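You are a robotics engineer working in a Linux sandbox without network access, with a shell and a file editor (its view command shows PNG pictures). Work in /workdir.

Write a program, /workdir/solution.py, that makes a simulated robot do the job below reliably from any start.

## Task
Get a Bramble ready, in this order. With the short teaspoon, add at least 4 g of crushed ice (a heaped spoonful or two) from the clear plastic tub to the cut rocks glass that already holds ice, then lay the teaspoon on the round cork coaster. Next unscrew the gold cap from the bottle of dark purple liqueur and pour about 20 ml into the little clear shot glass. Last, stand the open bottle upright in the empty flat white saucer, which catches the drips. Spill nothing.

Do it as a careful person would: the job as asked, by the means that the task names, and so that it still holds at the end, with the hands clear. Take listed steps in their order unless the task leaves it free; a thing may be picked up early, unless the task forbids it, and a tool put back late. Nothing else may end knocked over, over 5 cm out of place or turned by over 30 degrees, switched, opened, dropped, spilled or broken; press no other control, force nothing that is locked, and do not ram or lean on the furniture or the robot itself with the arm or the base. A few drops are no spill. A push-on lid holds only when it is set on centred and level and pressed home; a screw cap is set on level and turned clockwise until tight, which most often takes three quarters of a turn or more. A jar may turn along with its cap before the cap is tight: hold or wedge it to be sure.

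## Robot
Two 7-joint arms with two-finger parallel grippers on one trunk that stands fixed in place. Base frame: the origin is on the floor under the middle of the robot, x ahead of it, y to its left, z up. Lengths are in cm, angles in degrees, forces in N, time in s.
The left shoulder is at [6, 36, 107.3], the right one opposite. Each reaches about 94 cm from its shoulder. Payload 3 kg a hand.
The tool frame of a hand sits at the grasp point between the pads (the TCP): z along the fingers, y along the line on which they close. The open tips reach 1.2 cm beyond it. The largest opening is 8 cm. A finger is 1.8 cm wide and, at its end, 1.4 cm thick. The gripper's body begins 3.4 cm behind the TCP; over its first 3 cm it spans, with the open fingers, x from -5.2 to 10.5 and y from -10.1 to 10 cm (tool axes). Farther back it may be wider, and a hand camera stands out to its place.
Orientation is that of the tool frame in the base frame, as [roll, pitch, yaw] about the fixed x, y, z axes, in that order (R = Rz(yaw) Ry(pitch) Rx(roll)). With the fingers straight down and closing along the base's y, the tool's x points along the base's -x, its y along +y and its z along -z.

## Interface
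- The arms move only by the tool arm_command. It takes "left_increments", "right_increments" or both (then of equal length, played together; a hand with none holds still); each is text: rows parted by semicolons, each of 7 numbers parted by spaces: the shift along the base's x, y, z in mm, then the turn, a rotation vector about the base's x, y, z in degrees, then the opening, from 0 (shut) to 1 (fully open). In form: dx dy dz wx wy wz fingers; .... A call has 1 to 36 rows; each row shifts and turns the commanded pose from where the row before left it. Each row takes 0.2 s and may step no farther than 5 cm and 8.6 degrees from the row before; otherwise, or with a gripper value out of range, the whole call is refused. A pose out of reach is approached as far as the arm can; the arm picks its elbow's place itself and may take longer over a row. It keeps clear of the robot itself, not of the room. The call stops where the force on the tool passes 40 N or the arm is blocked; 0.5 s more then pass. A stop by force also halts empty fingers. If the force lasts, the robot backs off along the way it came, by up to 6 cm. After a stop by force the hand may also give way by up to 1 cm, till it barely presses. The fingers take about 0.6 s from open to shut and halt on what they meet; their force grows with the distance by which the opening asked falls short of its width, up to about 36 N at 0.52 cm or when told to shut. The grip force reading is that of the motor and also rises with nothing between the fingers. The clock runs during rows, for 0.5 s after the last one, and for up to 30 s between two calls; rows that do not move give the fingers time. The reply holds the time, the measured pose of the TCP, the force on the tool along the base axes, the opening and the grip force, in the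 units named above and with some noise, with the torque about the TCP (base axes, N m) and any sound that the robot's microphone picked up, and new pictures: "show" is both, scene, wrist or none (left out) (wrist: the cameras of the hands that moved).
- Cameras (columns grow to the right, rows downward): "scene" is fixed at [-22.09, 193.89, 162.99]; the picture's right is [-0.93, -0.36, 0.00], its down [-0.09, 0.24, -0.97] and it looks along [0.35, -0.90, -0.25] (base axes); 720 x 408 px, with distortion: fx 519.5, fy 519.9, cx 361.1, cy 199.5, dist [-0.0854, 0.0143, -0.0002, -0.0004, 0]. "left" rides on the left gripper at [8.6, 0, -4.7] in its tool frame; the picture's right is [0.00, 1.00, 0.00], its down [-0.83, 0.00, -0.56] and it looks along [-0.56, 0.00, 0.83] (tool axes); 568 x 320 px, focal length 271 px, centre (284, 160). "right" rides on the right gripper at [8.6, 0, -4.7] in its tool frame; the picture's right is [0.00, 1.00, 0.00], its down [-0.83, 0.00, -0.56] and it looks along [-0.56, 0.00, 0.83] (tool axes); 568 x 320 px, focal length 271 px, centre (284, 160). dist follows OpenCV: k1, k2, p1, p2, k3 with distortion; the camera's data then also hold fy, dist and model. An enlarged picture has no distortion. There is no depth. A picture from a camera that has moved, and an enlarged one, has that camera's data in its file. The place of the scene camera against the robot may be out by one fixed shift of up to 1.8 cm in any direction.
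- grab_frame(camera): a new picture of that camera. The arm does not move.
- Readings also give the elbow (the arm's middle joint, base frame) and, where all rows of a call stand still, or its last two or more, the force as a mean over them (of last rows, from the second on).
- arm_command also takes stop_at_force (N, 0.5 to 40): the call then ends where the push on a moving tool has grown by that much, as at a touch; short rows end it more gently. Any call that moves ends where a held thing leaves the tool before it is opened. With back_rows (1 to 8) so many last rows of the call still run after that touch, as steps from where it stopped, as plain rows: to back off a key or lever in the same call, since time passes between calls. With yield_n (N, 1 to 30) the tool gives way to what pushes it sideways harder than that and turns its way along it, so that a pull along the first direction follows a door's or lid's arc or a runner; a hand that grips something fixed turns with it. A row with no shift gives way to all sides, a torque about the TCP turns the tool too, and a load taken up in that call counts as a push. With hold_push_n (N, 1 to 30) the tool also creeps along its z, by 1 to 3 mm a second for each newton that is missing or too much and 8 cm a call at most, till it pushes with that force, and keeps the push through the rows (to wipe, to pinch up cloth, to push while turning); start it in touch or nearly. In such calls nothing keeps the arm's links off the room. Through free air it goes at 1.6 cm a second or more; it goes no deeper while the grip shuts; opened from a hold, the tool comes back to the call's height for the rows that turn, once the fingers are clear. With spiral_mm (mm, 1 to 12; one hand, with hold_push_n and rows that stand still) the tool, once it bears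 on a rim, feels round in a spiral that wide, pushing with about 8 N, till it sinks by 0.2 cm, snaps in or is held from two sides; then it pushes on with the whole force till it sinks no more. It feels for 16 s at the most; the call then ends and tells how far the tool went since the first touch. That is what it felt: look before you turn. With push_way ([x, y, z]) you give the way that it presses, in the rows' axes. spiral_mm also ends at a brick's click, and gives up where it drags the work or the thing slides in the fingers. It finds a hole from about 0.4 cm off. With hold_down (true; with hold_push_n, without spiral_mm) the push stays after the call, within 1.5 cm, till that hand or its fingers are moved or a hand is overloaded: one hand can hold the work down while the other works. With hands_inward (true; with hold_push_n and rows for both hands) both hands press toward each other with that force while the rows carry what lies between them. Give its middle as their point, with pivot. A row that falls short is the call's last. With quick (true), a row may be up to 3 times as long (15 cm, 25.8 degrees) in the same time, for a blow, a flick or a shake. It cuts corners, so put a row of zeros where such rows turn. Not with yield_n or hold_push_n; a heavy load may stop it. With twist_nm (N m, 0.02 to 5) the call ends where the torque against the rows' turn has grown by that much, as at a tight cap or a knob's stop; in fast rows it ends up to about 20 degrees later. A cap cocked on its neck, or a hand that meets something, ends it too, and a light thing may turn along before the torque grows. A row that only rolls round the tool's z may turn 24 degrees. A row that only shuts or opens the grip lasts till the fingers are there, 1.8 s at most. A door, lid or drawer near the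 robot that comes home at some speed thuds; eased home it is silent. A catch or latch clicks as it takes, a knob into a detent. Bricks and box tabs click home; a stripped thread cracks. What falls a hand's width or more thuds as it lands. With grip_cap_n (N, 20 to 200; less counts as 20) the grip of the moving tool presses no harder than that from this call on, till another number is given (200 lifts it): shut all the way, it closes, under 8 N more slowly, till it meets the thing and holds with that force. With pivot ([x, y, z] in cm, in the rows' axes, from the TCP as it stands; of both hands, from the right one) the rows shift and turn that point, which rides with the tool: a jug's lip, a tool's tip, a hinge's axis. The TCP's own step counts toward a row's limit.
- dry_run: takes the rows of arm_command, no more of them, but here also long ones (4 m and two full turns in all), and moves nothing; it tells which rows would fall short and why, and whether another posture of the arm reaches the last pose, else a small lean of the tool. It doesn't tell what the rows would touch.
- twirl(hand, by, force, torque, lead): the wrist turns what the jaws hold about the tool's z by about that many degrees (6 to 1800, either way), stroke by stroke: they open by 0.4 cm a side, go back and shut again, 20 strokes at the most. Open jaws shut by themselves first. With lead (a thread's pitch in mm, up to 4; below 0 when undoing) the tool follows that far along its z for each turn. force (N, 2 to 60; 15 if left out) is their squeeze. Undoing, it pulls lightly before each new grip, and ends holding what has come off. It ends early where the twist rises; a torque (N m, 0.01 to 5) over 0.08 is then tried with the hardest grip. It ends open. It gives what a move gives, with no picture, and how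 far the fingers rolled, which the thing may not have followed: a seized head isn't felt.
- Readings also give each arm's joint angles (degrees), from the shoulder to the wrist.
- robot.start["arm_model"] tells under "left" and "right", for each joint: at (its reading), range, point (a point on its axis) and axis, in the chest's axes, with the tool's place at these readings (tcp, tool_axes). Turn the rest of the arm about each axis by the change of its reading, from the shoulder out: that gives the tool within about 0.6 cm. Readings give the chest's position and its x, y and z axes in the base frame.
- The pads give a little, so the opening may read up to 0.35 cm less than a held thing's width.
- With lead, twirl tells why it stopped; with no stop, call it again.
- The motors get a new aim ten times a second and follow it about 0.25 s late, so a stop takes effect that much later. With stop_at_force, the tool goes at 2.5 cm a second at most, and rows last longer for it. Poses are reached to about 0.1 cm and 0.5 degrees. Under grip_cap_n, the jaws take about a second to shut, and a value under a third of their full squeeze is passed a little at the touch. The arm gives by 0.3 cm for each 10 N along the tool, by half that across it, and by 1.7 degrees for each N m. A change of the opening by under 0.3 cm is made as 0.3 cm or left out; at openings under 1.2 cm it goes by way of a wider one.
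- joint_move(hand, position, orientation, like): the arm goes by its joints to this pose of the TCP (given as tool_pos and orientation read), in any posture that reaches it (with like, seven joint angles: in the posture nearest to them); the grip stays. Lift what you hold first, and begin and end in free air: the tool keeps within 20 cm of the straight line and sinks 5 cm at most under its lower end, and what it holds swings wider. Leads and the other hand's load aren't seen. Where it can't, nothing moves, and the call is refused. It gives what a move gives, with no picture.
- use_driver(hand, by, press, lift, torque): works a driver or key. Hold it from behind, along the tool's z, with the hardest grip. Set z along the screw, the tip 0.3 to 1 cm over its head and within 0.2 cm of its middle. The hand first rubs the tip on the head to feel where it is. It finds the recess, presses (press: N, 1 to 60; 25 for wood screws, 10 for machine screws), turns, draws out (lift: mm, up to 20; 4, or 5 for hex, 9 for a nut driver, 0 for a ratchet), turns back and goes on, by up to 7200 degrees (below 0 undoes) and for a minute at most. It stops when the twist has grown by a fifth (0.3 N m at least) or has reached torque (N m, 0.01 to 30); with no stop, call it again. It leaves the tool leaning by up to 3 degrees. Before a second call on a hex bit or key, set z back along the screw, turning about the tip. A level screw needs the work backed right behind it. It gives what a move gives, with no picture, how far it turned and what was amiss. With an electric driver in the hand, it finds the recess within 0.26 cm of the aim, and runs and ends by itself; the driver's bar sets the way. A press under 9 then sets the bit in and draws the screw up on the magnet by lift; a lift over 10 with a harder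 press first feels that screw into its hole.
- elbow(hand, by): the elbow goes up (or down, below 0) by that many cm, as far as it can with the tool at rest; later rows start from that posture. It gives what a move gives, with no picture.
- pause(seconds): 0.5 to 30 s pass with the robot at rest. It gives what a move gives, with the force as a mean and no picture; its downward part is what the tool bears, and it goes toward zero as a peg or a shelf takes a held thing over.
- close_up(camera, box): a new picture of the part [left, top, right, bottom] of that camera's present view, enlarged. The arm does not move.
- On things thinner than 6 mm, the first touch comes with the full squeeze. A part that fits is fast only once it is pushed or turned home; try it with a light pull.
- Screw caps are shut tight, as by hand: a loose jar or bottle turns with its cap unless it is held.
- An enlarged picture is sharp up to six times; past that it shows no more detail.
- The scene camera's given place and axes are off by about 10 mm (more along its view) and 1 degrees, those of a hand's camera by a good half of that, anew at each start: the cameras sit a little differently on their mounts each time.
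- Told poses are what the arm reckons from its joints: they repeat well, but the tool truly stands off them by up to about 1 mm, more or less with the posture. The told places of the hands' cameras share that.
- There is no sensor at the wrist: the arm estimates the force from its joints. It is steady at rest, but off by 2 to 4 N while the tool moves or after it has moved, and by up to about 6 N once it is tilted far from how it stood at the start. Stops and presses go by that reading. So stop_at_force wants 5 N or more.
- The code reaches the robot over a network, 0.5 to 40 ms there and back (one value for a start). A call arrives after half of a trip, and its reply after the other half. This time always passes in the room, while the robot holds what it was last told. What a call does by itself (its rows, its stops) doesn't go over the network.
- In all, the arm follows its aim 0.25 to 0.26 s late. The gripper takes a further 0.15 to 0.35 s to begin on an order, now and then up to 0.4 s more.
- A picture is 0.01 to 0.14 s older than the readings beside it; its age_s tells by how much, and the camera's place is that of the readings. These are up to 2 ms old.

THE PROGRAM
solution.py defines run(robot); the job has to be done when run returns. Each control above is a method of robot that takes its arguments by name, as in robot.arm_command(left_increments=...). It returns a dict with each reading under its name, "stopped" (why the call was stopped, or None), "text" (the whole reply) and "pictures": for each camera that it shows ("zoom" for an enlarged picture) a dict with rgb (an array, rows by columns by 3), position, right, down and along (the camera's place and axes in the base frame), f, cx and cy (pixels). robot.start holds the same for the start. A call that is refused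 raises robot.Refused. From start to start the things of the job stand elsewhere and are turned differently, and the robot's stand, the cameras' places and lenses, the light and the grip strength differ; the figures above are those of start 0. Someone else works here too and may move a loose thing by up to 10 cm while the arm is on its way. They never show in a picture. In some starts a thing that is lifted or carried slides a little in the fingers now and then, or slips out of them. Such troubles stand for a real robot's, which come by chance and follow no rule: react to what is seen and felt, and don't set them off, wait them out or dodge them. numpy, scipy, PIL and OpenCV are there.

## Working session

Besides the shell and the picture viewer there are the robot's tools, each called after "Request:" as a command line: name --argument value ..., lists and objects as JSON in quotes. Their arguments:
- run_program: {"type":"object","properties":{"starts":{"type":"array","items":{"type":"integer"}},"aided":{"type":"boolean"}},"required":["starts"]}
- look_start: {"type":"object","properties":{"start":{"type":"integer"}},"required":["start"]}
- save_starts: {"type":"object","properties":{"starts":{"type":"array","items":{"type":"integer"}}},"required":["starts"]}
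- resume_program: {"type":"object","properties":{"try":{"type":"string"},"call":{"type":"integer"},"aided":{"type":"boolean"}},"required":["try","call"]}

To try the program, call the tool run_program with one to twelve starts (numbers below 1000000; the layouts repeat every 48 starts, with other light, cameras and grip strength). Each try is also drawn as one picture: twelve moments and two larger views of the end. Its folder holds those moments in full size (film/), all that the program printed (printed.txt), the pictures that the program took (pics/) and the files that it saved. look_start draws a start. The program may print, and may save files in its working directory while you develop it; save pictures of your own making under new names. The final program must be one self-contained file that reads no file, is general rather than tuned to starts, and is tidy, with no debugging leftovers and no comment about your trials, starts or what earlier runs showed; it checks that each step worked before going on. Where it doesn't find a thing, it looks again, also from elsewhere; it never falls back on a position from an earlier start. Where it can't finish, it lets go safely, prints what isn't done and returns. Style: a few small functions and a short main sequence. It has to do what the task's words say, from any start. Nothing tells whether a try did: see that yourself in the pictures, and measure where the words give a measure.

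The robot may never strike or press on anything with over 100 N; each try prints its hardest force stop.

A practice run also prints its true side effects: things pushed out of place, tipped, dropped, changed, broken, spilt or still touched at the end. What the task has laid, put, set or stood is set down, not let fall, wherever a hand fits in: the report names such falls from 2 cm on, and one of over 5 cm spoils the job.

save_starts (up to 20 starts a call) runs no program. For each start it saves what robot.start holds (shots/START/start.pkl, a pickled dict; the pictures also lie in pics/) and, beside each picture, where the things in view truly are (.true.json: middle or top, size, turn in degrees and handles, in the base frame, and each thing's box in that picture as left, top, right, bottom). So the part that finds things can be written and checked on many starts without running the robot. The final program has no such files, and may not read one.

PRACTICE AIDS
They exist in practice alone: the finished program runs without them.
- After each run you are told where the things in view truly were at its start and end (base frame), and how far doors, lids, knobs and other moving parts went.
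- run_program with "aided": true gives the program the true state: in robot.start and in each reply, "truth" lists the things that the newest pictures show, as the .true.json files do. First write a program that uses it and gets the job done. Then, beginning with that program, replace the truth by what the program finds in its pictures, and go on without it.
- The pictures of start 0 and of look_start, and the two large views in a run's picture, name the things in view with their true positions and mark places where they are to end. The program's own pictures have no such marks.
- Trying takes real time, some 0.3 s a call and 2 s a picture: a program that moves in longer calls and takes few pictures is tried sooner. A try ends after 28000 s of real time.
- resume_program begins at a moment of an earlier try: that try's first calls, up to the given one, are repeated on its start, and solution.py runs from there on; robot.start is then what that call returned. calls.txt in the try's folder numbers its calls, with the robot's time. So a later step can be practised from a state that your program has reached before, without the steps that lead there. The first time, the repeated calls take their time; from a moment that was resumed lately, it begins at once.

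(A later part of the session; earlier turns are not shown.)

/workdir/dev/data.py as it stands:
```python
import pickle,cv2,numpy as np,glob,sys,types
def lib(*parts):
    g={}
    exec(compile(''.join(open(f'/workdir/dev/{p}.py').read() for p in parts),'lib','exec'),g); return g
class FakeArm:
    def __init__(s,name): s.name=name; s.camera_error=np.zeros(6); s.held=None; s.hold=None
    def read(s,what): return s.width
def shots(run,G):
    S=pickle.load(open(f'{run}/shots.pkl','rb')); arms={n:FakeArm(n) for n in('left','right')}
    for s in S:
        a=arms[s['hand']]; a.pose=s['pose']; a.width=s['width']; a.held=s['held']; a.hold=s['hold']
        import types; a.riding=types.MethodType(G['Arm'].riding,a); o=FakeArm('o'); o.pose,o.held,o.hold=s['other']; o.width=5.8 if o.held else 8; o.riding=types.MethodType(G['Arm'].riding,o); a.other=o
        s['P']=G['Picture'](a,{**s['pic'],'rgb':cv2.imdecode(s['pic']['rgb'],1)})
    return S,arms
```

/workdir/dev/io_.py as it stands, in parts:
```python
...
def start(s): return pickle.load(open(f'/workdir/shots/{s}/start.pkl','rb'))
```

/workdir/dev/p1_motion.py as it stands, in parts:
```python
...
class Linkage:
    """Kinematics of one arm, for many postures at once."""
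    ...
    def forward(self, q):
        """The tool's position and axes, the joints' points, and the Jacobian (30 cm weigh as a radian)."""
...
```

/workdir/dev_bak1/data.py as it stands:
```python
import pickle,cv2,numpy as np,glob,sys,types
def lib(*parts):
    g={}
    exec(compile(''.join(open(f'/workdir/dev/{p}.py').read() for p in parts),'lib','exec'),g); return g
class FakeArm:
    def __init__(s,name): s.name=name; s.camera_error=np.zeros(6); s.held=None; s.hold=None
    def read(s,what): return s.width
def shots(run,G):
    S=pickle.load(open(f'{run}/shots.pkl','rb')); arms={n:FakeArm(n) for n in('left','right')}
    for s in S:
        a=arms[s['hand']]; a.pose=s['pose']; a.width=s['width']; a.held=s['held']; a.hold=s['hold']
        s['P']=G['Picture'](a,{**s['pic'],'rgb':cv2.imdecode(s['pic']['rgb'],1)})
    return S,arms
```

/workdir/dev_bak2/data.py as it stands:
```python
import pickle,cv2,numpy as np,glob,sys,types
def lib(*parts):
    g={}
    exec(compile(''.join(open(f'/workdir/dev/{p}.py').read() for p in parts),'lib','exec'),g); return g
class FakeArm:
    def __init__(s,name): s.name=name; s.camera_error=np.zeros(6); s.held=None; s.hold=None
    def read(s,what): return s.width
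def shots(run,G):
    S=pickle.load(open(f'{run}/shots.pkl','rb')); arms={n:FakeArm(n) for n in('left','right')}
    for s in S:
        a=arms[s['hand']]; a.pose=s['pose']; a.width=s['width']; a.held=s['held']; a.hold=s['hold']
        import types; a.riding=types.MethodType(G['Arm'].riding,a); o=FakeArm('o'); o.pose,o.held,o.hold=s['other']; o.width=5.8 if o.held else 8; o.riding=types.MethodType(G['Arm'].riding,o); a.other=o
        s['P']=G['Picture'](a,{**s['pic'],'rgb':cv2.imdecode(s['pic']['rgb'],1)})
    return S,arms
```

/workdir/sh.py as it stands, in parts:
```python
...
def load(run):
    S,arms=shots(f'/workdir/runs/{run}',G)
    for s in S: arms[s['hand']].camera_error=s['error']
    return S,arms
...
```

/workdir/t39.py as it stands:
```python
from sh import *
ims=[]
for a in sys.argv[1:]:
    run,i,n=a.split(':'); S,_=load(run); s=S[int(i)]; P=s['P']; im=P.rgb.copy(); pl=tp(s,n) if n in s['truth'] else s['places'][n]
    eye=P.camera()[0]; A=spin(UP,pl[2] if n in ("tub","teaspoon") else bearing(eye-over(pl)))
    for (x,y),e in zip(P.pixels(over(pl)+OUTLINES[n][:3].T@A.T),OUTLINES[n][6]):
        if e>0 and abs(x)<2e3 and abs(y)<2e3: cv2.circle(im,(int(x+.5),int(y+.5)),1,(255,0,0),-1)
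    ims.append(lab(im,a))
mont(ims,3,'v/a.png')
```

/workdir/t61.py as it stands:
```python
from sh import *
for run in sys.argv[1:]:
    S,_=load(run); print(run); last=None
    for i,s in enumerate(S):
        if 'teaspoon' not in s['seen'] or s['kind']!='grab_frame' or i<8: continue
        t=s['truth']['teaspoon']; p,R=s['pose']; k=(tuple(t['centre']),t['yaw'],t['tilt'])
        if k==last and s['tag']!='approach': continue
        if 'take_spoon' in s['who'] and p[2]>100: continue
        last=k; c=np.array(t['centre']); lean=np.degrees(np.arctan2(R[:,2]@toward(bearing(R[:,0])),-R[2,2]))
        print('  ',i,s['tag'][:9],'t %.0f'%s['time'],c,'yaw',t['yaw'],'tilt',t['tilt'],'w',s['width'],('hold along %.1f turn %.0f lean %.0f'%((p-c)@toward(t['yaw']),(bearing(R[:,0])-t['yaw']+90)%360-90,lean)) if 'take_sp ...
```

```bash
cd /workdir && for s in 10 28; do echo "== $s"; cut -c1-220 runs/020_start$s/log.txt | head -120; done
```

```text
== 10
== survey 0.0 call 0
  sight teaspoon left True miss 0.0/1 ['0.02', '0.46'] shot 8 t 52.0
= survey 0-52 cpu 24 roc 0.1 coa 0.2 bot 0.2 sho 0.2 sau 0.1 tub 0.2 tea 0.0 board 85
== add_ice 52.0 call 36
  sight tub left True miss 0.1/0 ['0.84'] shot 9 t 60.2
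[2.6 2.6 2.6 2.6 2.6 3.8 2.6 3.6 4.  4.  4.4 4.6 4.8 5.4 5.8 5.6 5.8 6.2 5.8 5.8 6.6]
  sight teaspoon left True miss 0.1/1 ['0.53', '0.53'] shot 12 t 71.1
  ** MOVED teaspoon [59.3 21.4 90.7] -> [59.5 15.7 90.7] yaw -121.0 -120.0 tilt 13 t 71.1 73.5
  sight teaspoon left False miss 5.9/0 ['0.15', '0.42'] shot 13 t 73.5
  ** MOVED teaspoon [59.5 15.6 90.7] -> [59.3 13.4 90.7] yaw -120.0 -118.0 tilt 18 t 73.5 75.9
  sight teaspoon left True miss 0.3/3 ['0.04', '0.53'] shot 14 t 80.5
  sight teaspoon left True miss 0.4/4 ['0.54', '0.54'] shot 15 t 91.3
  sight teaspoon left True miss 0.4/4 ['0.57', '0.57'] shot 16 t 93.8
  refit empty bowl True off [-0.3 -0.   0.1] 27 -> [-0.3 -0.4  0.2] 23 w 0.51 shot 17
  sight tub left True miss 0.1/0 ['0.75'] shot 18 t 108.6
  sight tub left True miss 0.3/0 ['0.52', '0.34'] shot 19 t 110.4
  sight rocks glass left True miss 0.2/0 ['0.59', '0.39'] shot 20 t 123.6
  refit empty bowl True off [-0.3 -0.4  0.1] 30 -> [-0.6 -0.5  0.1] 26 w 0.51 shot 23
  sight tub left True miss 0.1/0 ['0.58', '0.42'] shot 24 t 140.7
  sight tub left True miss 0.3/0 ['0.58', '0.39'] shot 25 t 143.1
  sight rocks glass left True miss 0.1/0 ['0.77'] shot 26 t 155.8
  stop: arm_command stopped in row 14 (left hand): the force on the tool changed by as much as was asked; the commanded pose now lies on the row's line, as far along as the tool go t 200.8 ['put_spoon_aside', 'put_aside'
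  sight tub left True miss 0.1/0 ['0.81'] shot 29 t 215.9
[2.8 2.8 3.  2.8 2.8 3.4 2.8 3.  3.8 3.6 4.2 4.4 4.2 4.4 4.8 4.4 4.6 4.8 4.8 4.6 4.8]
  sight teaspoon left True miss 0.2/2 ['0.41', '0.59'] shot 32 t 223.4
  sight teaspoon left True miss 0.2/1 ['0.57', '0.57'] shot 33 t 232.2
  sight teaspoon left True miss 0.4/2 ['0.67'] shot 34 t 234.4
  stop: arm_command stopped in row 16 (left hand): the force on the tool changed by as much as was asked; the commanded pose now lies on the row's line, as far along as the tool go t 256.4 ['put_spoon_aside', 'put_aside'
  sight teaspoon left True miss 0.1/0 ['0.60', '0.60'] shot 35 t 264.2
  sight teaspoon left True miss 0.3/2 ['0.65'] shot 36 t 266.5
  stop: arm_command stopped in row 16 (left hand): the force on the tool changed by as much as was asked; the commanded pose now lies on the row's line, as far along as the tool go t 288.7 ['put_spoon_aside', 'put_aside'
  sight teaspoon left True miss 0.2/1 ['0.56', '0.56'] shot 37 t 296.5
  sight teaspoon left True miss 0.1/1 ['0.68'] shot 38 t 298.6
  stop: arm_command stopped in row 15 (left hand): the force on the tool changed by as much as was asked; the commanded pose now lies on the row's line, as far along as the tool go t 320.7 ['put_spoon_aside', 'put_aside'
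  sight rocks glass left True miss 0.0/0 ['0.74'] shot 39 t 336.2
  sight coaster left True miss 0.0/0 ['0.74'] shot 40 t 342.9
  sight bottle right True miss 0.1/0 ['0.72'] shot 41 t 346.1
  sight shot glass right True miss 0.1/0 ['0.84'] shot 42 t 350.5
  sight saucer right True miss 0.1/0 ['0.90'] shot 43 t 357.3
  sight tub left True miss 0.2/0 ['0.83'] shot 44 t 364.1
  sight teaspoon right True miss 0.1/3 ['0.56', '0.56'] shot 45 t 369.6
  sight tub left True miss 0.1/0 ['0.82'] shot 46 t 386.7
[2.6 2.6 2.8 2.6 2.6 3.2 2.8 3.  3.6 3.6 4.2 4.2 4.  4.4 4.6 4.4 4.4 4.8 4.8 4.6 4.8]
  sight teaspoon left True miss 0.1/0 ['0.53', '0.53'] shot 49 t 396.8
  sight teaspoon left True miss 0.0/0 ['0.70'] shot 50 t 399.3
  stop: arm_command stopped in row 17 (left hand): the force on the tool changed by as much as was asked; the commanded pose now lies on the row's line, as far along as the tool go t 421.9 ['put_spoon_aside', 'put_aside'
  sight teaspoon left True miss 0.1/0 ['0.59', '0.59'] shot 51 t 429.6
  sight teaspoon left True miss 0.2/2 ['0.67'] shot 52 t 431.9
  stop: arm_command stopped in row 16 (left hand): the force on the tool changed by as much as was asked; the commanded pose now lies on the row's line, as far along as the tool go t 453.8 ['put_spoon_aside', 'put_aside'
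  sight teaspoon left True miss 0.2/1 ['0.59', '0.59'] shot 53 t 461.5
  sight teaspoon left True miss 0.7/0 ['0.69'] shot 54 t 463.8
  stop: arm_command stopped in row 16 (left hand): the force on the tool changed by as much as was asked; the commanded pose now lies on the row's line, as far along as the tool go t 486.3 ['put_spoon_aside', 'put_aside'
  sight tub left True miss 0.1/0 ['0.84'] shot 55 t 504.2
[2.6 2.6 2.8 2.6 2.6 3.2 2.6 2.8 3.4 3.6 4.  4.2 4.  4.4 4.6 4.2 4.4 4.8 4.6 4.6 4.8]
  sight teaspoon left True miss 0.3/1 ['0.59', '0.59'] shot 58 t 514.0
  sight teaspoon left True miss 0.7/0 ['0.68'] shot 59 t 516.4
  stop: arm_command stopped in row 17 (left hand): the force on the tool changed by as much as was asked; the commanded pose now lies on the row's line, as far along as the tool go t 539.7 ['put_spoon_aside', 'put_aside'
  sight teaspoon left True miss 0.2/0 ['0.58', '0.57'] shot 60 t 547.9
  sight teaspoon left True miss 0.8/0 ['0.67'] shot 61 t 550.2
  stop: arm_command stopped in row 17 (left hand): the force on the tool changed by as much as was asked; the commanded pose now lies on the row's line, as far along as the tool go t 572.8 ['put_spoon_aside', 'put_aside'
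  sight teaspoon left True miss 0.2/1 ['0.57', '0.57'] shot 62 t 580.6
  sight teaspoon left True miss 0.1/0 ['0.66'] shot 63 t 583.0
  stop: arm_command stopped in row 15 (left hand): the force on the tool changed by as much as was asked; the commanded pose now lies on the row's line, as far along as the tool go t 605.0 ['put_spoon_aside', 'put_aside'
  sight tub left True miss 0.1/0 ['0.81'] shot 64 t 623.7
[2.8 2.8 3.  2.8 2.8 3.2 2.8 3.2 3.8 3.8 4.2 4.4 4.2 4.6 4.8 4.4 4.6 4.8 4.8 4.8 4.8]
  sight teaspoon left True miss 0.4/0 ['0.58', '0.58'] shot 67 t 633.6
  sight teaspoon left True miss 0.6/1 ['0.66'] shot 68 t 635.9
  stop: arm_command stopped in row 15 (left hand): the force on the tool changed by as much as was asked; the commanded pose now lies on the row's line, as far along as the tool go t 658.1 ['put_spoon_aside', 'put_aside'
  sight teaspoon left True miss 0.2/1 ['0.64'] shot 69 t 669.5
  sight teaspoon left True miss 0.2/1 ['0.63'] shot 70 t 671.1
  refit empty bowl True off [-0.2 -0.   0. ] 2 -> [-0.1  0.   0. ] 1 w 0.64 shot 71
  sight tub left True miss 0.1/0 ['0.66'] shot 72 t 685.1
  sight tub left True miss 0.2/0 ['0.56', '0.37'] shot 73 t 686.9
  sight rocks glass left True miss 0.1/0 ['0.65'] shot 74 t 700.4
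= add_ice 52-710 cpu 101 ice 2.6-6.6 1.06 0.25 1.41 1.39 ice 2.8-4.8 ice 2.6-4.8 ice 2.6-4.8 ice 2.8-4.8 1.39 0.30
== lay_spoon 710.3 call 515
  refit empty bowl True off [-0.2  0.1 -0.1] 2 -> [-0.2  0.  -0.1] 2 w 0.64 shot 77
  sight coaster left True miss 0.1/0 ['0.72'] shot 78 t 716.9
  sight coaster left True miss 0.2/0 ['0.77'] shot 79 t 718.5
  stop: arm_command stopped in row 16 (left hand): the force on the tool changed by as much as was asked; the commanded pose now lies on the row's line, as far along as the tool go t 723.9 ['persist', 'lay_spoon', 'set_d
  sight teaspoon left True miss 0.1/1 ['0.50', '0.50'] shot 80 t 726.3
  sight coaster left True miss 0.1/0 ['0.67'] shot 81 t 726.3
= lay_spoon 710-732 cpu 2
== uncap 732.3 call 537
  sight bottle right True miss 0.2/0 ['0.62'] shot 82 t 739.3
  sight bottle right True miss 0.7/0 ['0.54', '0.52'] shot 83 t 740.5
  sight bottle right True miss 0.1/0 ['0.65'] shot 84 t 741.6
  stop: twirl it has come off its thread and is still held t 801.0 ['run', 'persist', 'persist']
= uncap 732-803 cpu 2 cap [ 0.  -0.  -0.1] 0.82
== put_cap_away 803.1 call 565
  stop: arm_command stopped in row 15 (left hand): the force on the tool changed by as much as was asked; the commanded pose now lies on the row's line, as far along as the tool go t 816.9 ['put_cap_aside', 'put_aside', 
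= put_cap_away 803-823 cpu 1
== pour 823.0 call 578
  sight shot glass left True miss 0.3/0 ['0.80'] shot 87 t 827.6
  sight shot glass left True miss 0.3/0 ['0.85'] shot 88 t 847.0
  refit neck True off [-0.  -0.  -0.2] 0 -> [-0.3  0.2 -2.9] -8 w 5.92 shot 89
  sight shot glass left True miss 0.2/0 ['0.83'] shot 191 t 962.4
  sight shot glass left True miss 0.3/0 ['0.83'] shot 192 t 977.2
  refit neck True off [-0.2  0.2 -2.8] -9 -> [-0.6  0.4 -5.2] -19 w 5.92 shot 193
  sight rocks glass left True miss 0.2/0 ['0.66'] shot 288 t 1084.4
  sight coaster left True miss 0.1/0 ['0.65'] shot 289 t 1089.2
  sight shot glass left True miss 0.2/0 ['0.83'] shot 290 t 1094.1
  sight saucer left True miss 0.1/0 ['0.73'] shot 291 t 1098.8
  sight tub left True miss 0.2/0 ['0.80'] shot 292 t 1105.6
  sight teaspoon left True miss 0.8/1 ['0.46', '0.46'] shot 293 t 1110.2
  sight cap left True miss 0.2/0 ['0.85'] shot 294 t 1115.7
  sight shot glass left True miss 0.2/0 ['0.81'] shot 295 t 1126.8
  sight shot glass left True miss 0.3/0 ['0.84'] shot 296 t 1142.1
  refit neck False off [-0.6  0.3 -5.2] -19 -> [-0.6  0.3 -5.2] -19 w 5.92 shot 297
  sight shot glass left True miss 0.3/0 ['0.85'] shot 375 t 1238.7
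  sight shot glass left True miss 0.2/0 ['0.84'] shot 376 t 1256.4
  refit neck True off [-0.6  0.3 -5.3] -19 -> [-0.9  0.5 -5. ] -30 w 5.92 shot 377
  sight shot glass left True miss 0.2/0 ['0.83'] shot 464 t 1365.7
= pour 823-1370 cpu 83 74.5:0 74.5:0 74.5:0 74.9:0 74.9:0 75.3:0 75.3:0 75.7:0 75.7:0 76.1:0 76.1:0 76.6:0 76.5:0 76.9:0 76.9:0 77.2:0 77.6:0 77.6:0 77.6:0 78.0:0 78.0:0 78.5:0 78.4:0 78.9:0 78.8:0 79.3:0 79.3:0 79.7:0 7
end 1372 real 2248
== 28
== survey 0.0 call 0
  sight teaspoon left True miss 0.3/1 ['0.34', '0.63'] shot 8 t 49.0
= survey 0-49 cpu 22 roc 0.1 coa 0.1 bot 0.0 sho 0.2 sau 0.1 tub 0.2 tea 0.3 board 84
== add_ice 49.0 call 36
  sight tub left True miss 0.1/0 ['0.68'] shot 9 t 56.9
[6.4 6.  5.8 6.2 6.  5.8 5.8 5.6 4.8 4.8 4.4 4.2 4.2 3.8 2.8 4.  2.8 2.8 3.  2.8 2.8]
  sight teaspoon left True miss 0.1/1 ['0.67'] shot 12 t 65.2
  sight teaspoon left True miss 0.1/3 ['0.64'] shot 13 t 66.9
  refit empty bowl True off [0. 0. 0.] -0 -> [-0.1 -0.  -0. ] -1 w 0.54 shot 14
  sight tub left True miss 0.2/0 ['0.72'] shot 15 t 81.9
  sight tub left False miss 0.2/0 ['0.43', '0.38'] shot 16 t 83.8
  sight tub right True miss 0.5/0 ['0.63'] shot 17 t 90.5
  sight tub left True miss 0.2/0 ['0.67'] shot 18 t 99.8
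  sight tub left False miss 0.2/0 ['0.45', '0.40'] shot 19 t 101.6
  sight rocks glass left False miss 0.1/0 ['0.41', '0.31'] shot 20 t 113.8
  sight rocks glass right True miss 1.4/0 ['0.56', '0.56'] shot 21 t 118.4
  sight rocks glass left False miss 1.4/0 ['0.30', '0.34'] shot 22 t 125.5
  sight rocks glass right True miss 0.2/0 ['0.54', '0.54'] shot 23 t 131.4
  sight rocks glass left False miss 0.2/0 ['0.40', '0.30'] shot 24 t 139.8
  sight rocks glass right True miss 0.5/0 ['0.57', '0.57'] shot 25 t 144.5
  sight rocks glass left False miss 0.5/0 ['0.35', '0.32'] shot 26 t 152.9
  stop: arm_command stopped in row 20 (left hand): the arm was blocked (forearm on something outside); the commanded pose is now the measured one t 157.8 ['add_ice', 'tip_into_glass', 'follow']
  stop: arm_command stopped in row 14 (left hand): the force on the tool changed by as much as was asked; the commanded pose now lies on the row's line, as far along as the tool go t 175.2 ['put_spoon_aside', 'put_aside'
  sight tub left True miss 0.1/0 ['0.72'] shot 29 t 190.4
[3.8 5.6 5.4 4.  4.8 5.2 4.2 4.4 4.6 4.4 4.2 3.6 3.6 3.2 2.8 3.2 2.8 2.8 3.  2.8 2.8]
  sight teaspoon left True miss 0.1/2 ['0.58', '0.58'] shot 32 t 198.9
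  sight teaspoon left True miss 0.1/2 ['0.52', '0.52'] shot 33 t 201.4
  refit empty bowl True off [ 0. -0.  0.] -0 -> [-0.2  0.1  0. ] -0 w 0.62 shot 34
  sight tub left True miss 0.1/0 ['0.50', '0.33'] shot 35 t 215.7
  sight tub left True miss 0.3/0 ['0.55', '0.37'] shot 36 t 217.9
  sight rocks glass left True miss 0.3/0 ['0.64'] shot 37 t 230.4
  refit empty bowl True off [-0.5  0.1 -0. ] 2 -> [-0.  0.  0.] 2 w 0.57 shot 40
  sight tub left True miss 0.1/0 ['0.66'] shot 41 t 246.6
  sight tub left True miss 0.3/0 ['0.64'] shot 42 t 248.5
  sight rocks glass left True miss 0.1/0 ['0.72'] shot 43 t 261.1
= add_ice 49-270 cpu 25 ice 2.8-6.4 0.94 0.38 ice 2.8-5.6 1.30 0.37 1.20 0.27
== lay_spoon 270.5 call 221
  refit empty bowl True off [-0.  0.  0.] 2 -> [-0.  0. -0.] 1 w 0.57 shot 46
  sight coaster left True miss 0.0/0 ['0.82'] shot 47 t 277.8
  sight coaster left True miss 0.1/0 ['0.77'] shot 48 t 279.4
  stop: arm_command stopped in row 16 (left hand): the force on the tool changed by as much as was asked; the commanded pose now lies on the row's line, as far along as the tool go t 284.8 ['persist', 'lay_spoon', 'set_d
  sight teaspoon left True miss 0.1/0 ['0.52', '0.52'] shot 49 t 287.2
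  sight coaster left True miss 0.1/0 ['0.64'] shot 50 t 287.2
= lay_spoon 270-293 cpu 2
== uncap 293.1 call 243
  sight bottle right True miss 0.4/0 ['0.62'] shot 51 t 300.3
  sight bottle right True miss 0.3/0 ['0.58', '0.56'] shot 52 t 301.5
  sight bottle right True miss 0.3/0 ['0.58', '0.47'] shot 53 t 302.6
  stop: twirl it has come off its thread and is still held t 346.8 ['run', 'persist', 'persist']
= uncap 293-349 cpu 3 cap [-0.1 -0.  -0.2] 0.86
== put_cap_away 348.9 call 271
  stop: arm_command stopped in row 17 (left hand): the force on the tool changed by as much as was asked; the commanded pose now lies on the row's line, as far along as the tool go t 363.6 ['put_cap_aside', 'put_aside', 
= put_cap_away 349-371 cpu 1
== pour 371.3 call 284
  sight shot glass left True miss 0.1/0 ['0.79'] shot 56 t 377.0
  sight shot glass left True miss 0.1/0 ['0.90'] shot 57 t 396.7
  refit neck True off [ 0.  -0.  -0.2] 0 -> [0.  0.  0.1] 1 w 5.75 shot 58
= pour 371-451 cpu 9 74.7:0 76.4:0 83.6:0 84.5:0 85.1:0 86.0:0 86.3:0 86.5:4 86.5:8 86.5:11 86.5:13 86.5:14 86.9:16 86.9:18 81.8:19
== stand_bottle 450.6 call 391
  sight saucer left True miss 0.3/0 ['0.64'] shot 97 t 460.5
  stop: arm_command stopped in row 17 (right hand): the force on the tool changed by as much as was asked; the commanded pose now lies on the row's line, as far along as the tool g t 465.7 ['stand_bottle', 'release_bottl
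  sight bottle right True miss 1.2/0 ['0.59', '0.59'] shot 98 t 469.3
  sight saucer left True miss 0.5/0 ['0.44', '0.44'] shot 99 t 469.3
= stand_bottle 451-482 cpu 2
end 482 real 969
```

```bash
cd /workdir && python3 t61.py 020_start10 020_start12 020_start6 | cut -c1-170
```

```text
020_start10
   8 find t 52 [59.3 21.4 90.7] yaw -121.0 tilt 0 w 8.0 
   13 approach t 74 [59.5 15.6 90.7] yaw -120.0 tilt 13 w 4.8 hold along -3.9 turn 180 lean 15
   16 approach t 94 [59.3 13.4 90.7] yaw -118.0 tilt 18 w 4.8 hold along -1.1 turn -4 lean 25
   17 check_spo t 102 [ 63.8  14.4 103.1] yaw -119.0 tilt 27 w 0.51 
   18 approach t 109 [ 78.7  29.4 108.4] yaw -86.0 tilt 29 w 0.51 
   19 approach t 110 [ 78.7  28.4 106. ] yaw -85.0 tilt 46 w 0.51 
   20 approach t 124 [ 75.7  12.4 103.1] yaw -86.0 tilt 29 w 0.51 
   22 spoonfuls t 133 [ 75.7  12.2 103.2] yaw -86.0 tilt 30 w 0.51 
   23 check_spo t 135 [ 66.7  16.3 103. ] yaw -85.0 tilt 30 w 0.51 
   24 approach t 141 [ 77.5  28.9 108.6] yaw -106.0 tilt 31 w 0.51 
   25 approach t 143 [ 77.2  28.5 106. ] yaw -104.0 tilt 45 w 0.51 
   26 approach t 156 [ 74.6  12.5 103.3] yaw -70.0 tilt 91 w 0.19 
   27 spoonfuls t 156 [ 74.6  12.5 103.2] yaw -70.0 tilt 91 w 0.19 
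   28 spoonfuls t 166 [ 74.5  12.7 103.4] yaw -70.0 tilt 91 w 0.19 
   29 find t 216 [61.2 -5.4 90.7] yaw -82.0 tilt 5 w 2.59 
   34 approach t 234 [61.2 -5.4 90.7] yaw -82.0 tilt 5 w 4.8 hold along -2.4 turn 181 lean 15
   36 approach t 266 [60.7 -5.3 90.7] yaw -80.0 tilt 5 w 4.8 hold along -2.3 turn 181 lean 15
   38 approach t 299 [60.6 -5.3 90.7] yaw -78.0 tilt 0 w 4.83 hold along -2.2 turn 180 lean 15
   39 find t 336 [60.7 -5.2 90.7] yaw -79.0 tilt 0 w 3.04 
   50 approach t 399 [60.7 -5.2 90.7] yaw -79.0 tilt 0 w 4.74 hold along -2.2 turn 180 lean 15
   52 approach t 432 [60.6 -5.1 90.7] yaw -78.0 tilt 5 w 4.77 hold along -2.4 turn 180 lean 15
   54 approach t 464 [60.7 -5.1 90.7] yaw -80.0 tilt 5 w 4.83 hold along -2.2 turn 181 lean 15
   55 find t 504 [60.5 -4.9 90.7] yaw -80.0 tilt 5 w 3.01 
   59 approach t 516 [60.5 -4.9 90.7] yaw -80.0 tilt 5 w 4.83 hold along -2.1 turn 181 lean 15
   61 approach t 550 [60.5 -4.9 90.7] yaw -80.0 tilt 5 w 4.83 hold along -2.1 turn 181 lean 15
   63 approach t 583 [60.4 -4.7 90.7] yaw -80.0 tilt 5 w 4.8 hold along -2.2 turn 181 lean 15
   64 find t 624 [60.6 -4.7 90.7] yaw -80.0 tilt 5 w 3.07 
   68 approach t 636 [60.6 -4.7 90.7] yaw -80.0 tilt 5 w 4.77 hold along -2.0 turn 181 lean 15
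   70 approach t 671 [60.7 -4.6 90.7] yaw -81.0 tilt 5 w 4.83 hold along -3.0 turn 0 lean 36
   71 check_spo t 679 [ 60.2  -3.6 103.1] yaw -80.0 tilt 2 w 0.64 
   72 approach t 685 [ 77.9  28.7 108.3] yaw -111.0 tilt 11 w 0.64 
   73 approach t 687 [ 77.6  27.9 105.7] yaw -110.0 tilt 41 w 0.64 
   74 approach t 700 [ 75.   12.1 102.9] yaw -80.0 tilt 2 w 0.64 
   75 spoonfuls t 700 [ 75.   12.1 103. ] yaw -80.0 tilt 2 w 0.64 
   76 spoonfuls t 710 [ 74.8  12.1 103. ] yaw -80.0 tilt 3 w 0.64 
   77 check_spo t 712 [ 63.3  13.1 102.8] yaw -80.0 tilt 2 w 0.64 
   78 approach t 717 [ 61.6  40.4 104.2] yaw -80.0 tilt 2 w 0.64 
   79 approach t 718 [61.7 40.3 95.2] yaw -80.0 tilt 2 w 0.64 
   80 find t 726 [61.6 40.3 91.2] yaw -80.0 tilt 1 w 2.85 
   82 approach t 739 [61.6 40.3 91.2] yaw -80.0 tilt 1 w 8.0 
   83 approach t 740 [61.6 40.3 91.2] yaw -80.0 tilt 1 w 8.0 
   84 approach t 742 [61.6 40.3 91.2] yaw -80.0 tilt 1 w 8.0 
020_start12
   8 find t 51 [59.4 31.9 90.7] yaw 123.0 tilt 0 w 7.99 
   16 approach t 84 [59.6 29.6 90.7] yaw 125.0 tilt 3 w 4.81 hold along 4.3 turn -1 lean 0
   19 approach t 106 [60.1 22.8 90.7] yaw 127.0 tilt 13 w 4.81 hold along 1.1 turn 0 lean -10
   21 approach t 138 [57.8 22.8 90.7] yaw 86.0 tilt 0 w 4.75 hold along -2.4 turn 1 lean 36
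   22 find t 156 [57.8 22.1 90.7] yaw 84.0 tilt 18 w 0.0 
   27 approach t 183 [57.8 22.1 90.7] yaw 84.0 tilt 18 w 4.78 hold along -2.5 turn -2 lean 36
   28 check_spo t 192 [ 60.3  23.1 103.1] yaw 84.0 tilt 22 w 0.57 
   29 approach t 198 [ 72.9  25.2 108.2] yaw 98.0 tilt 93 w 0.14 
   30 approach t 200 [ 73.   26.3 105.6] yaw 98.0 tilt 97 w 0.14 
   31 approach t 214 [ 70.5   7.5 102.7] yaw 69.0 tilt 92 w 0.14 
   33 spoonfuls t 222 [ 70.8   7.5 102.9] yaw 69.0 tilt 91 w 0.14 
   34 find t 229 [ 70.7   7.5 102.8] yaw 69.0 tilt 91 w 7.99 
   39 find t 255 [ 70.7   7.5 102.7] yaw 69.0 tilt 91 w 7.99 
   40 find t 289 [59.4 25.9 90.7] yaw 73.0 tilt 0 w 2.54 
   45 approach t 308 [59.4 25.9 90.7] yaw 73.0 tilt 0 w 4.83 hold along -2.4 turn 2 lean 36
   46 check_spo t 317 [ 59.9  27.  103. ] yaw 74.0 tilt 1 w 0.62 
   47 approach t 323 [ 75.5  25.9 108.4] yaw 107.0 tilt 13 w 0.62 
   48 approach t 325 [ 75.5  26.4 105.4] yaw 107.0 tilt 43 w 0.59 
   49 approach t 338 [ 69.7   9.1 102.8] yaw 49.0 tilt 3 w 0.59 
   51 spoonfuls t 348 [ 70.    8.4 102.8] yaw 50.0 tilt 4 w 0.59 
   52 check_spo t 350 [ 60.8  12.4 102.8] yaw 50.0 tilt 3 w 0.59 
   53 approach t 355 [ 73.9  26.1 108.2] yaw 70.0 tilt 14 w 0.59 
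   54 approach t 357 [ 74.3  26.4 105.5] yaw 69.0 tilt 44 w 0.59 
   55 approach t 372 [ 71.5   7.  102.6] yaw 70.0 tilt 7 w 0.59 
   56 spoonfuls t 372 [ 71.6   7.  102.6] yaw 70.0 tilt 7 w 0.59 
   57 spoonfuls t 380 [ 71.5   7.2 102.6] yaw 70.0 tilt 7 w 0.59 
   58 check_spo t 382 [ 62.2  14.1 102.6] yaw 70.0 tilt 9 w 0.57 
   59 approach t 390 [ 63.5  50.5 104. ] yaw -80.0 tilt 5 w 0.57 
   60 approach t 392 [63.3 50.5 94.9] yaw -80.0 tilt 5 w 0.57 
   61 find t 399 [63.1 50.4 91.2] yaw -80.0 tilt 2 w 2.78 
   63 approach t 413 [63.1 50.4 91.2] yaw -80.0 tilt 2 w 7.99 
   64 approach t 415 [63.1 50.4 91.2] yaw -80.0 tilt 2 w 7.99 
   65 approach t 416 [63.1 50.4 91.2] yaw -80.0 tilt 2 w 7.99 
020_start6
   8 find t 51 [49.7 23.7 90.7] yaw 117.0 tilt 0 w 8.01 
   13 approach t 70 [49.7 23.7 90.7] yaw 117.0 tilt 0 w 4.8 hold along 1.0 turn 0 lean 0
   15 approach t 102 [51.8 21.  90.7] yaw 92.0 tilt 3 w 4.84 hold along 0.5 turn 3 lean 36
   18 approach t 120 [52.6 20.7 90.7] yaw 93.0 tilt 18 w 4.84 hold along -2.3 turn 0 lean 25
   19 check_spo t 128 [ 51.   21.9 103.1] yaw 96.0 tilt 17 w 0.57 
   20 approach t 137 [ 68.9  34.3 108.5] yaw -87.0 tilt 20 w 0.57 
   21 approach t 139 [ 68.8  33.7 105.8] yaw -87.0 tilt 43 w 0.57 
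   22 approach t 152 [ 65.2  13.6 103.1] yaw -87.0 tilt 18 w 0.57 
   24 spoonfuls t 162 [ 65.   13.6 103.1] yaw -87.0 tilt 18 w 0.57 
   25 check_spo t 164 [ 56.9  20.4 103. ] yaw -87.0 tilt 19 w 0.57 
   26 approach t 171 [ 67.8  33.7 108.7] yaw -107.0 tilt 19 w 0.57 
   27 approach t 173 [ 67.5  32.9 106. ] yaw -107.0 tilt 38 w 0.57 
   28 approach t 187 [ 67.1  13.2 103.3] yaw -107.0 tilt 20 w 0.57 
   30 spoonfuls t 197 [ 67.3  13.2 103.3] yaw -107.0 tilt 20 w 0.57 
   31 check_spo t 198 [ 58.5  20.2 103.3] yaw -107.0 tilt 21 w 0.55 
   32 approach t 204 [ 58.5  49.8 104.1] yaw -77.0 tilt 20 w 0.55 
   33 approach t 206 [58.3 49.9 95.2] yaw -77.0 tilt 20 w 0.57 
   34 find t 214 [58.8 49.8 91.2] yaw -76.0 tilt 13 w 2.86 
   36 approach t 227 [58.8 49.8 91.2] yaw -76.0 tilt 13 w 8.01 
   37 approach t 228 [58.8 49.8 91.2] yaw -76.0 tilt 13 w 8.01 
   38 approach t 230 [58.8 49.8 91.2] yaw -76.0 tilt 13 w 8.01 
```

```bash
cd /workdir && ls runs/020_start28/film runs/020_start28/pics | head -30; grep -n "15[0-9]\.[0-9]" runs/020_start28/calls.txt | cut -c1-400 | head; cat > t62.py <<'E'
from sh import *
S,arms=load('020_start28')
for i in (20,22,24,26,27,28,37,43):
    s=S[i]; print(i,s['tag'],s['time'],s['pose'][0],s['q'],s['other'][0][0])
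print({n:np.round(p,1).tolist() for n,p in S[26]['places'].items()})
print(S[26]['truth'].keys())
E
python3 t62.py; python3 t39.py 020_start28:20:"rocks glass" 020_start28:22:"rocks glass" 020_start28:26:"rocks glass" 020_start28:37:"rocks glass" 020_start28:16:tub 020_start28:21:"rocks glass"
```

```text
runs/020_start28/film:
00_0s.png
01_28s.png
02_60s.png
03_84s.png
04_109s.png
05_131s.png
06_167s.png
07_199s.png
08_248s.png
09_315s.png
10_391s.png
11_482s.png

runs/020_start28/pics:
000_left.json
000_left.png
000_right.json
000_right.png
000_scene.json
000_scene.png
001_left.json
001_left.png
002_right.json
002_right.png
006_left.json
006_left.png
011_left.json
011_left.png
015_left.json
129:129 150.8 s arm_command
130:130 151.2 s dry_run
131:131 152.9 s arm_command
132:132 153.0 s grab_frame
133:133 153.4 s grab_frame
134:134 157.8 s arm_command
135:135 158.6 s joint_move
136:136 158.6 s dry_run
137:137 159.3 s arm_command
138:138 159.3 s grab_frame
20 approach 113.8 [ 72.    15.99 103.93] [11.2 24.1  0.4 92.5 27.2 61.4 88.6] [ 40.51 -60.02 131.99]
22 approach 125.5 [ 72.6   17.15 103.96] [10.4 24.8  0.1 91.4 27.1 62.2 87.8] [ 40.42 -60.07 131.98]
24 approach 139.8 [ 71.94  16.14 103.94] [11.1 23.9  0.4 92.8 27.1 61.3 88.5] [ 40.34 -60.19 132.01]
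26 approach 152.9 [ 72.29  16.39 103.97] [10.9 24.4  0.3 91.9 27.  61.7 88.4] [ 40.25 -60.16 132.01]
27 spoonfuls 152.9 [ 72.29  16.39 103.97] [10.9 24.4  0.3 91.9 27.  61.7 88.4] [ 40.25 -60.16 132.01]
28 spoonfuls 159.3 [ 72.89  10.65 108.47] [ 42.7  28.4 -14.6  86.  -45.4  67.9 106.2] [ 40.41 -60.09 132.01]
37 approach 230.4 [ 72.17  17.11 104.01] [ 3.5 24.   5.5 94.7 38.6 61.4 79.7] [ 40.38 -60.12 132.02]
43 approach 261.1 [ 72.07  16.16 104.02] [ 8.4 23.9  0.8 94.7 40.8 61.6 78.8] [ 40.38 -60.11 132.02]
{'rocks glass': [72.2, 9.1, 0.1], 'coaster': [55.0, 39.4, 0.1], 'bottle': [51.7, -0.2, 0.1], 'shot glass': [66.2, -4.7, 0.1], 'saucer': [62.5, -38.3, 0.1], 'tub': [71.9, 24.8, 89.9]}
dict_keys(['teaspoon', 'tub', 'rocks glass', 'coaster', 'bottle', 'shot glass', 'saucer', 'cap'])
```

View /workdir/v/a.png

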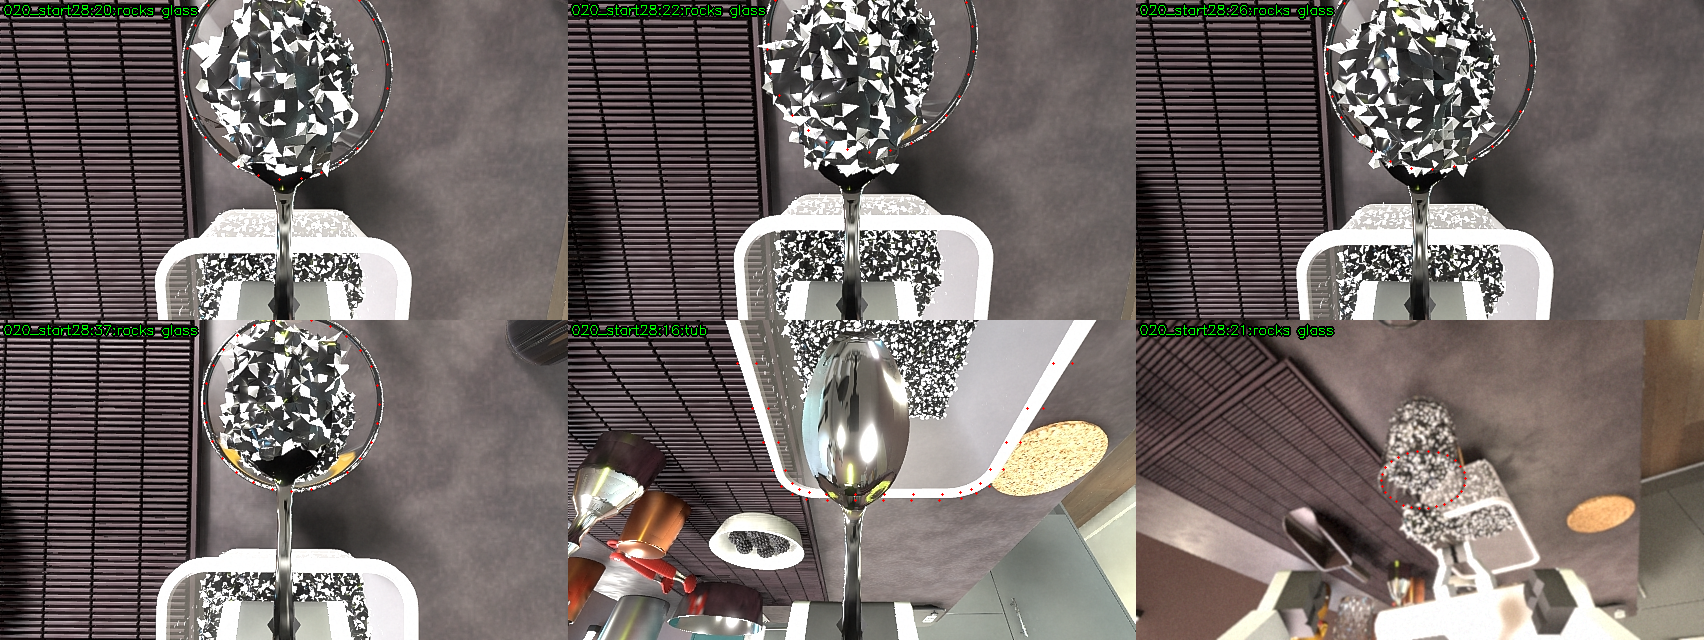

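```bash
cd /workdir && cat > t62.py <<'E'
from sh import *
import pickle
S,arms=load('020_start28')
st=pickle.load(open('shots/28/start.pkl','rb'))
L=Linkage(st,'left')
for i in (27,28):
    s=S[i]; tcp,tool,pts,J=L.forward(s['q'][None]); print(i,tcp,'z',tool[0][:,2],'x',tool[0][:,0]); print(pts[0])
print(S[28]['edge'])
import json
for t in json.load(open('shots/28/pics/000_scene.true.json')) if 0 else []: print(t)
E
python3 t62.py; ls shots/28/pics; python3 - <<'E'
import json
d=json.load(open('/workdir/shots/28/pics/000_scene.true.json'))
d=d if isinstance(d,list) else d.get('things',d)
for t in d: print(t['name'],t.get('centre'),t.get('size'))
E
cat runs/020_start28/printed.txt | tail -12 | cut -c1-300
```

```text
27 [[ 72.29  16.37 104.06]] z [-0.   -0.41 -0.91] x [-0.   -0.91  0.41]
[[  6.    35.99 107.31]
 [  6.    35.99 107.31]
 [ 18.81  33.52 136.09]
 [ 26.19  32.06 132.68]
 [ 63.54  24.66 123.06]
 [ 63.54  24.66 123.06]
 [ 72.31  20.47 113.19]]
28 [[ 72.84  10.68 108.41]] z [ 0.44  0.6  -0.66] x [-0.34 -0.57 -0.75]
[[  6.    35.99 107.31]
 [  6.    35.99 107.31]
 [ 17.04  25.8  135.11]
 [ 23.62  22.56 131.31]
 [ 57.48   4.25 123.54]
 [ 57.48   4.25 123.54]
 [ 68.42   4.63 115.04]]
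(np.float64(48.933359807605676), np.float64(24.183590171638006), np.float64(0.13813522789213872))
000_left.json
000_left.png
000_left.true.json
000_right.json
000_right.png
000_right.true.json
000_scene.json
000_scene.png
000_scene.true.json
teaspoon [54.4, 19.9, 90.7] [14.0, 2.9, 1.4]
ice tub [72.0, 25.0, 94.3] [17.8, 12.6, 8.6]
cut rocks glass [71.9, 8.7, 94.8] [8.2, 8.2, 9.6]
spare coaster [55.1, 39.5, 90.3] [10.0, 10.0, 0.6]
blackberry liqueur bottle [51.7, -0.2, 101.1] [6.0, 6.0, 22.3]
shot glass [66.0, -4.6, 93.0] [5.0, 4.9, 6.0]
lemon slice dish [62.5, -38.2, 90.9] [13.6, 13.3, 1.8]
lid [51.7, -0.2, 111.6] [3.1, 3.1, 2.0]
  sight rocks glass right True miss 1.4/0 ['0.56', '0.56'] shot 21 t 118.4
  sight rocks glass left False miss 1.4/0 ['0.30', '0.34'] shot 22 t 125.5
  sight rocks glass left False miss 0.2/0 ['0.40', '0.30'] shot 24 t 139.8
  sight rocks glass left False miss 0.5/0 ['0.35', '0.32'] shot 26 t 152.9
  stop: arm_command stopped in row 20 (left hand): the arm was blocked (forearm on something outside); the commanded pose is now the measured one t 157.8 ['add_ice', 'tip_into_glass', 'follow']
Setback: the left arm did not get there: stopped in row 20 (left hand): the arm was blocked (forearm on something outside); the commanded pose is now the measured one.
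= add_ice 49-270 cpu 25 ice 2.8-6.4 0.94 0.38 ice 2.8-5.6 1.30 0.37 1.20 0.27
= uncap 293-349 cpu 3 cap [-0.1 -0.  -0.2] 0.86
= pour 371-451 cpu 9 74.7:0 76.4:0 83.6:0 84.5:0 85.1:0 86.0:0 86.3:0 86.5:4 86.5:8 86.5:11 86.5:13 86.5:14 86.9:16 86.9:18 81.8:19
  sight bottle right True miss 1.2/0 ['0.59', '0.59'] shot 98 t 469.3
Done: the ice is in, and 19 ml are poured.
end 482 real 969
```

View /workdir/runs/020_start28/film/05_131s.png

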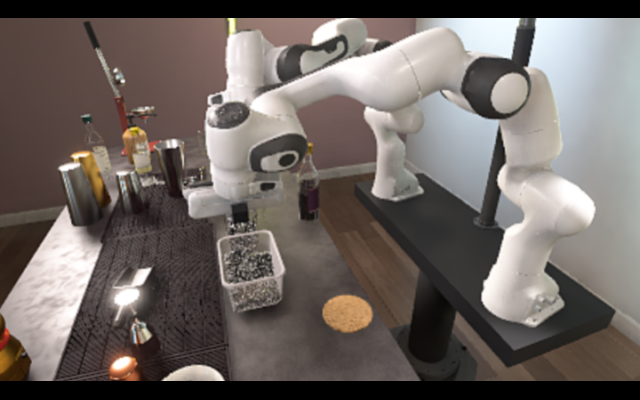

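```bash
cd /workdir && cat >> t62.py <<'E'
q=S[28]['q']; tcp,tool,pts,J=L.forward(q[None]); w,e=pts[0,5],pts[0,3]; a=J[0,3:,5]; u=(e-w)/np.linalg.norm(e-w); n=np.cross(u,a)
print('axis6',a,'u',u)
top=np.array([51.7,-0.2,112.4]); print('cap in link axes (along,side,n)',(top-w)@u,(top-w)@a,(top-w)@n)
arm=arms['left']
print(np.linalg.norm(w+8*a-top)-5-1.5)
E
python3 t62.py | tail -3; grep -n "TRUE\|true\|side eff" -i runs/020_start28/printed.txt | head
```

```text
axis6 [0.56 0.4  0.73] u [-0.86  0.47  0.2 ]
cap in link axes (along,side,n) 0.706420075270882 -13.12083873419047 1.8596741889738369
14.74224313525745
5:  sight rocks glass right True miss 1.4/0 ['0.56', '0.56'] shot 21 t 118.4
14:  sight bottle right True miss 1.2/0 ['0.59', '0.59'] shot 98 t 469.3
```

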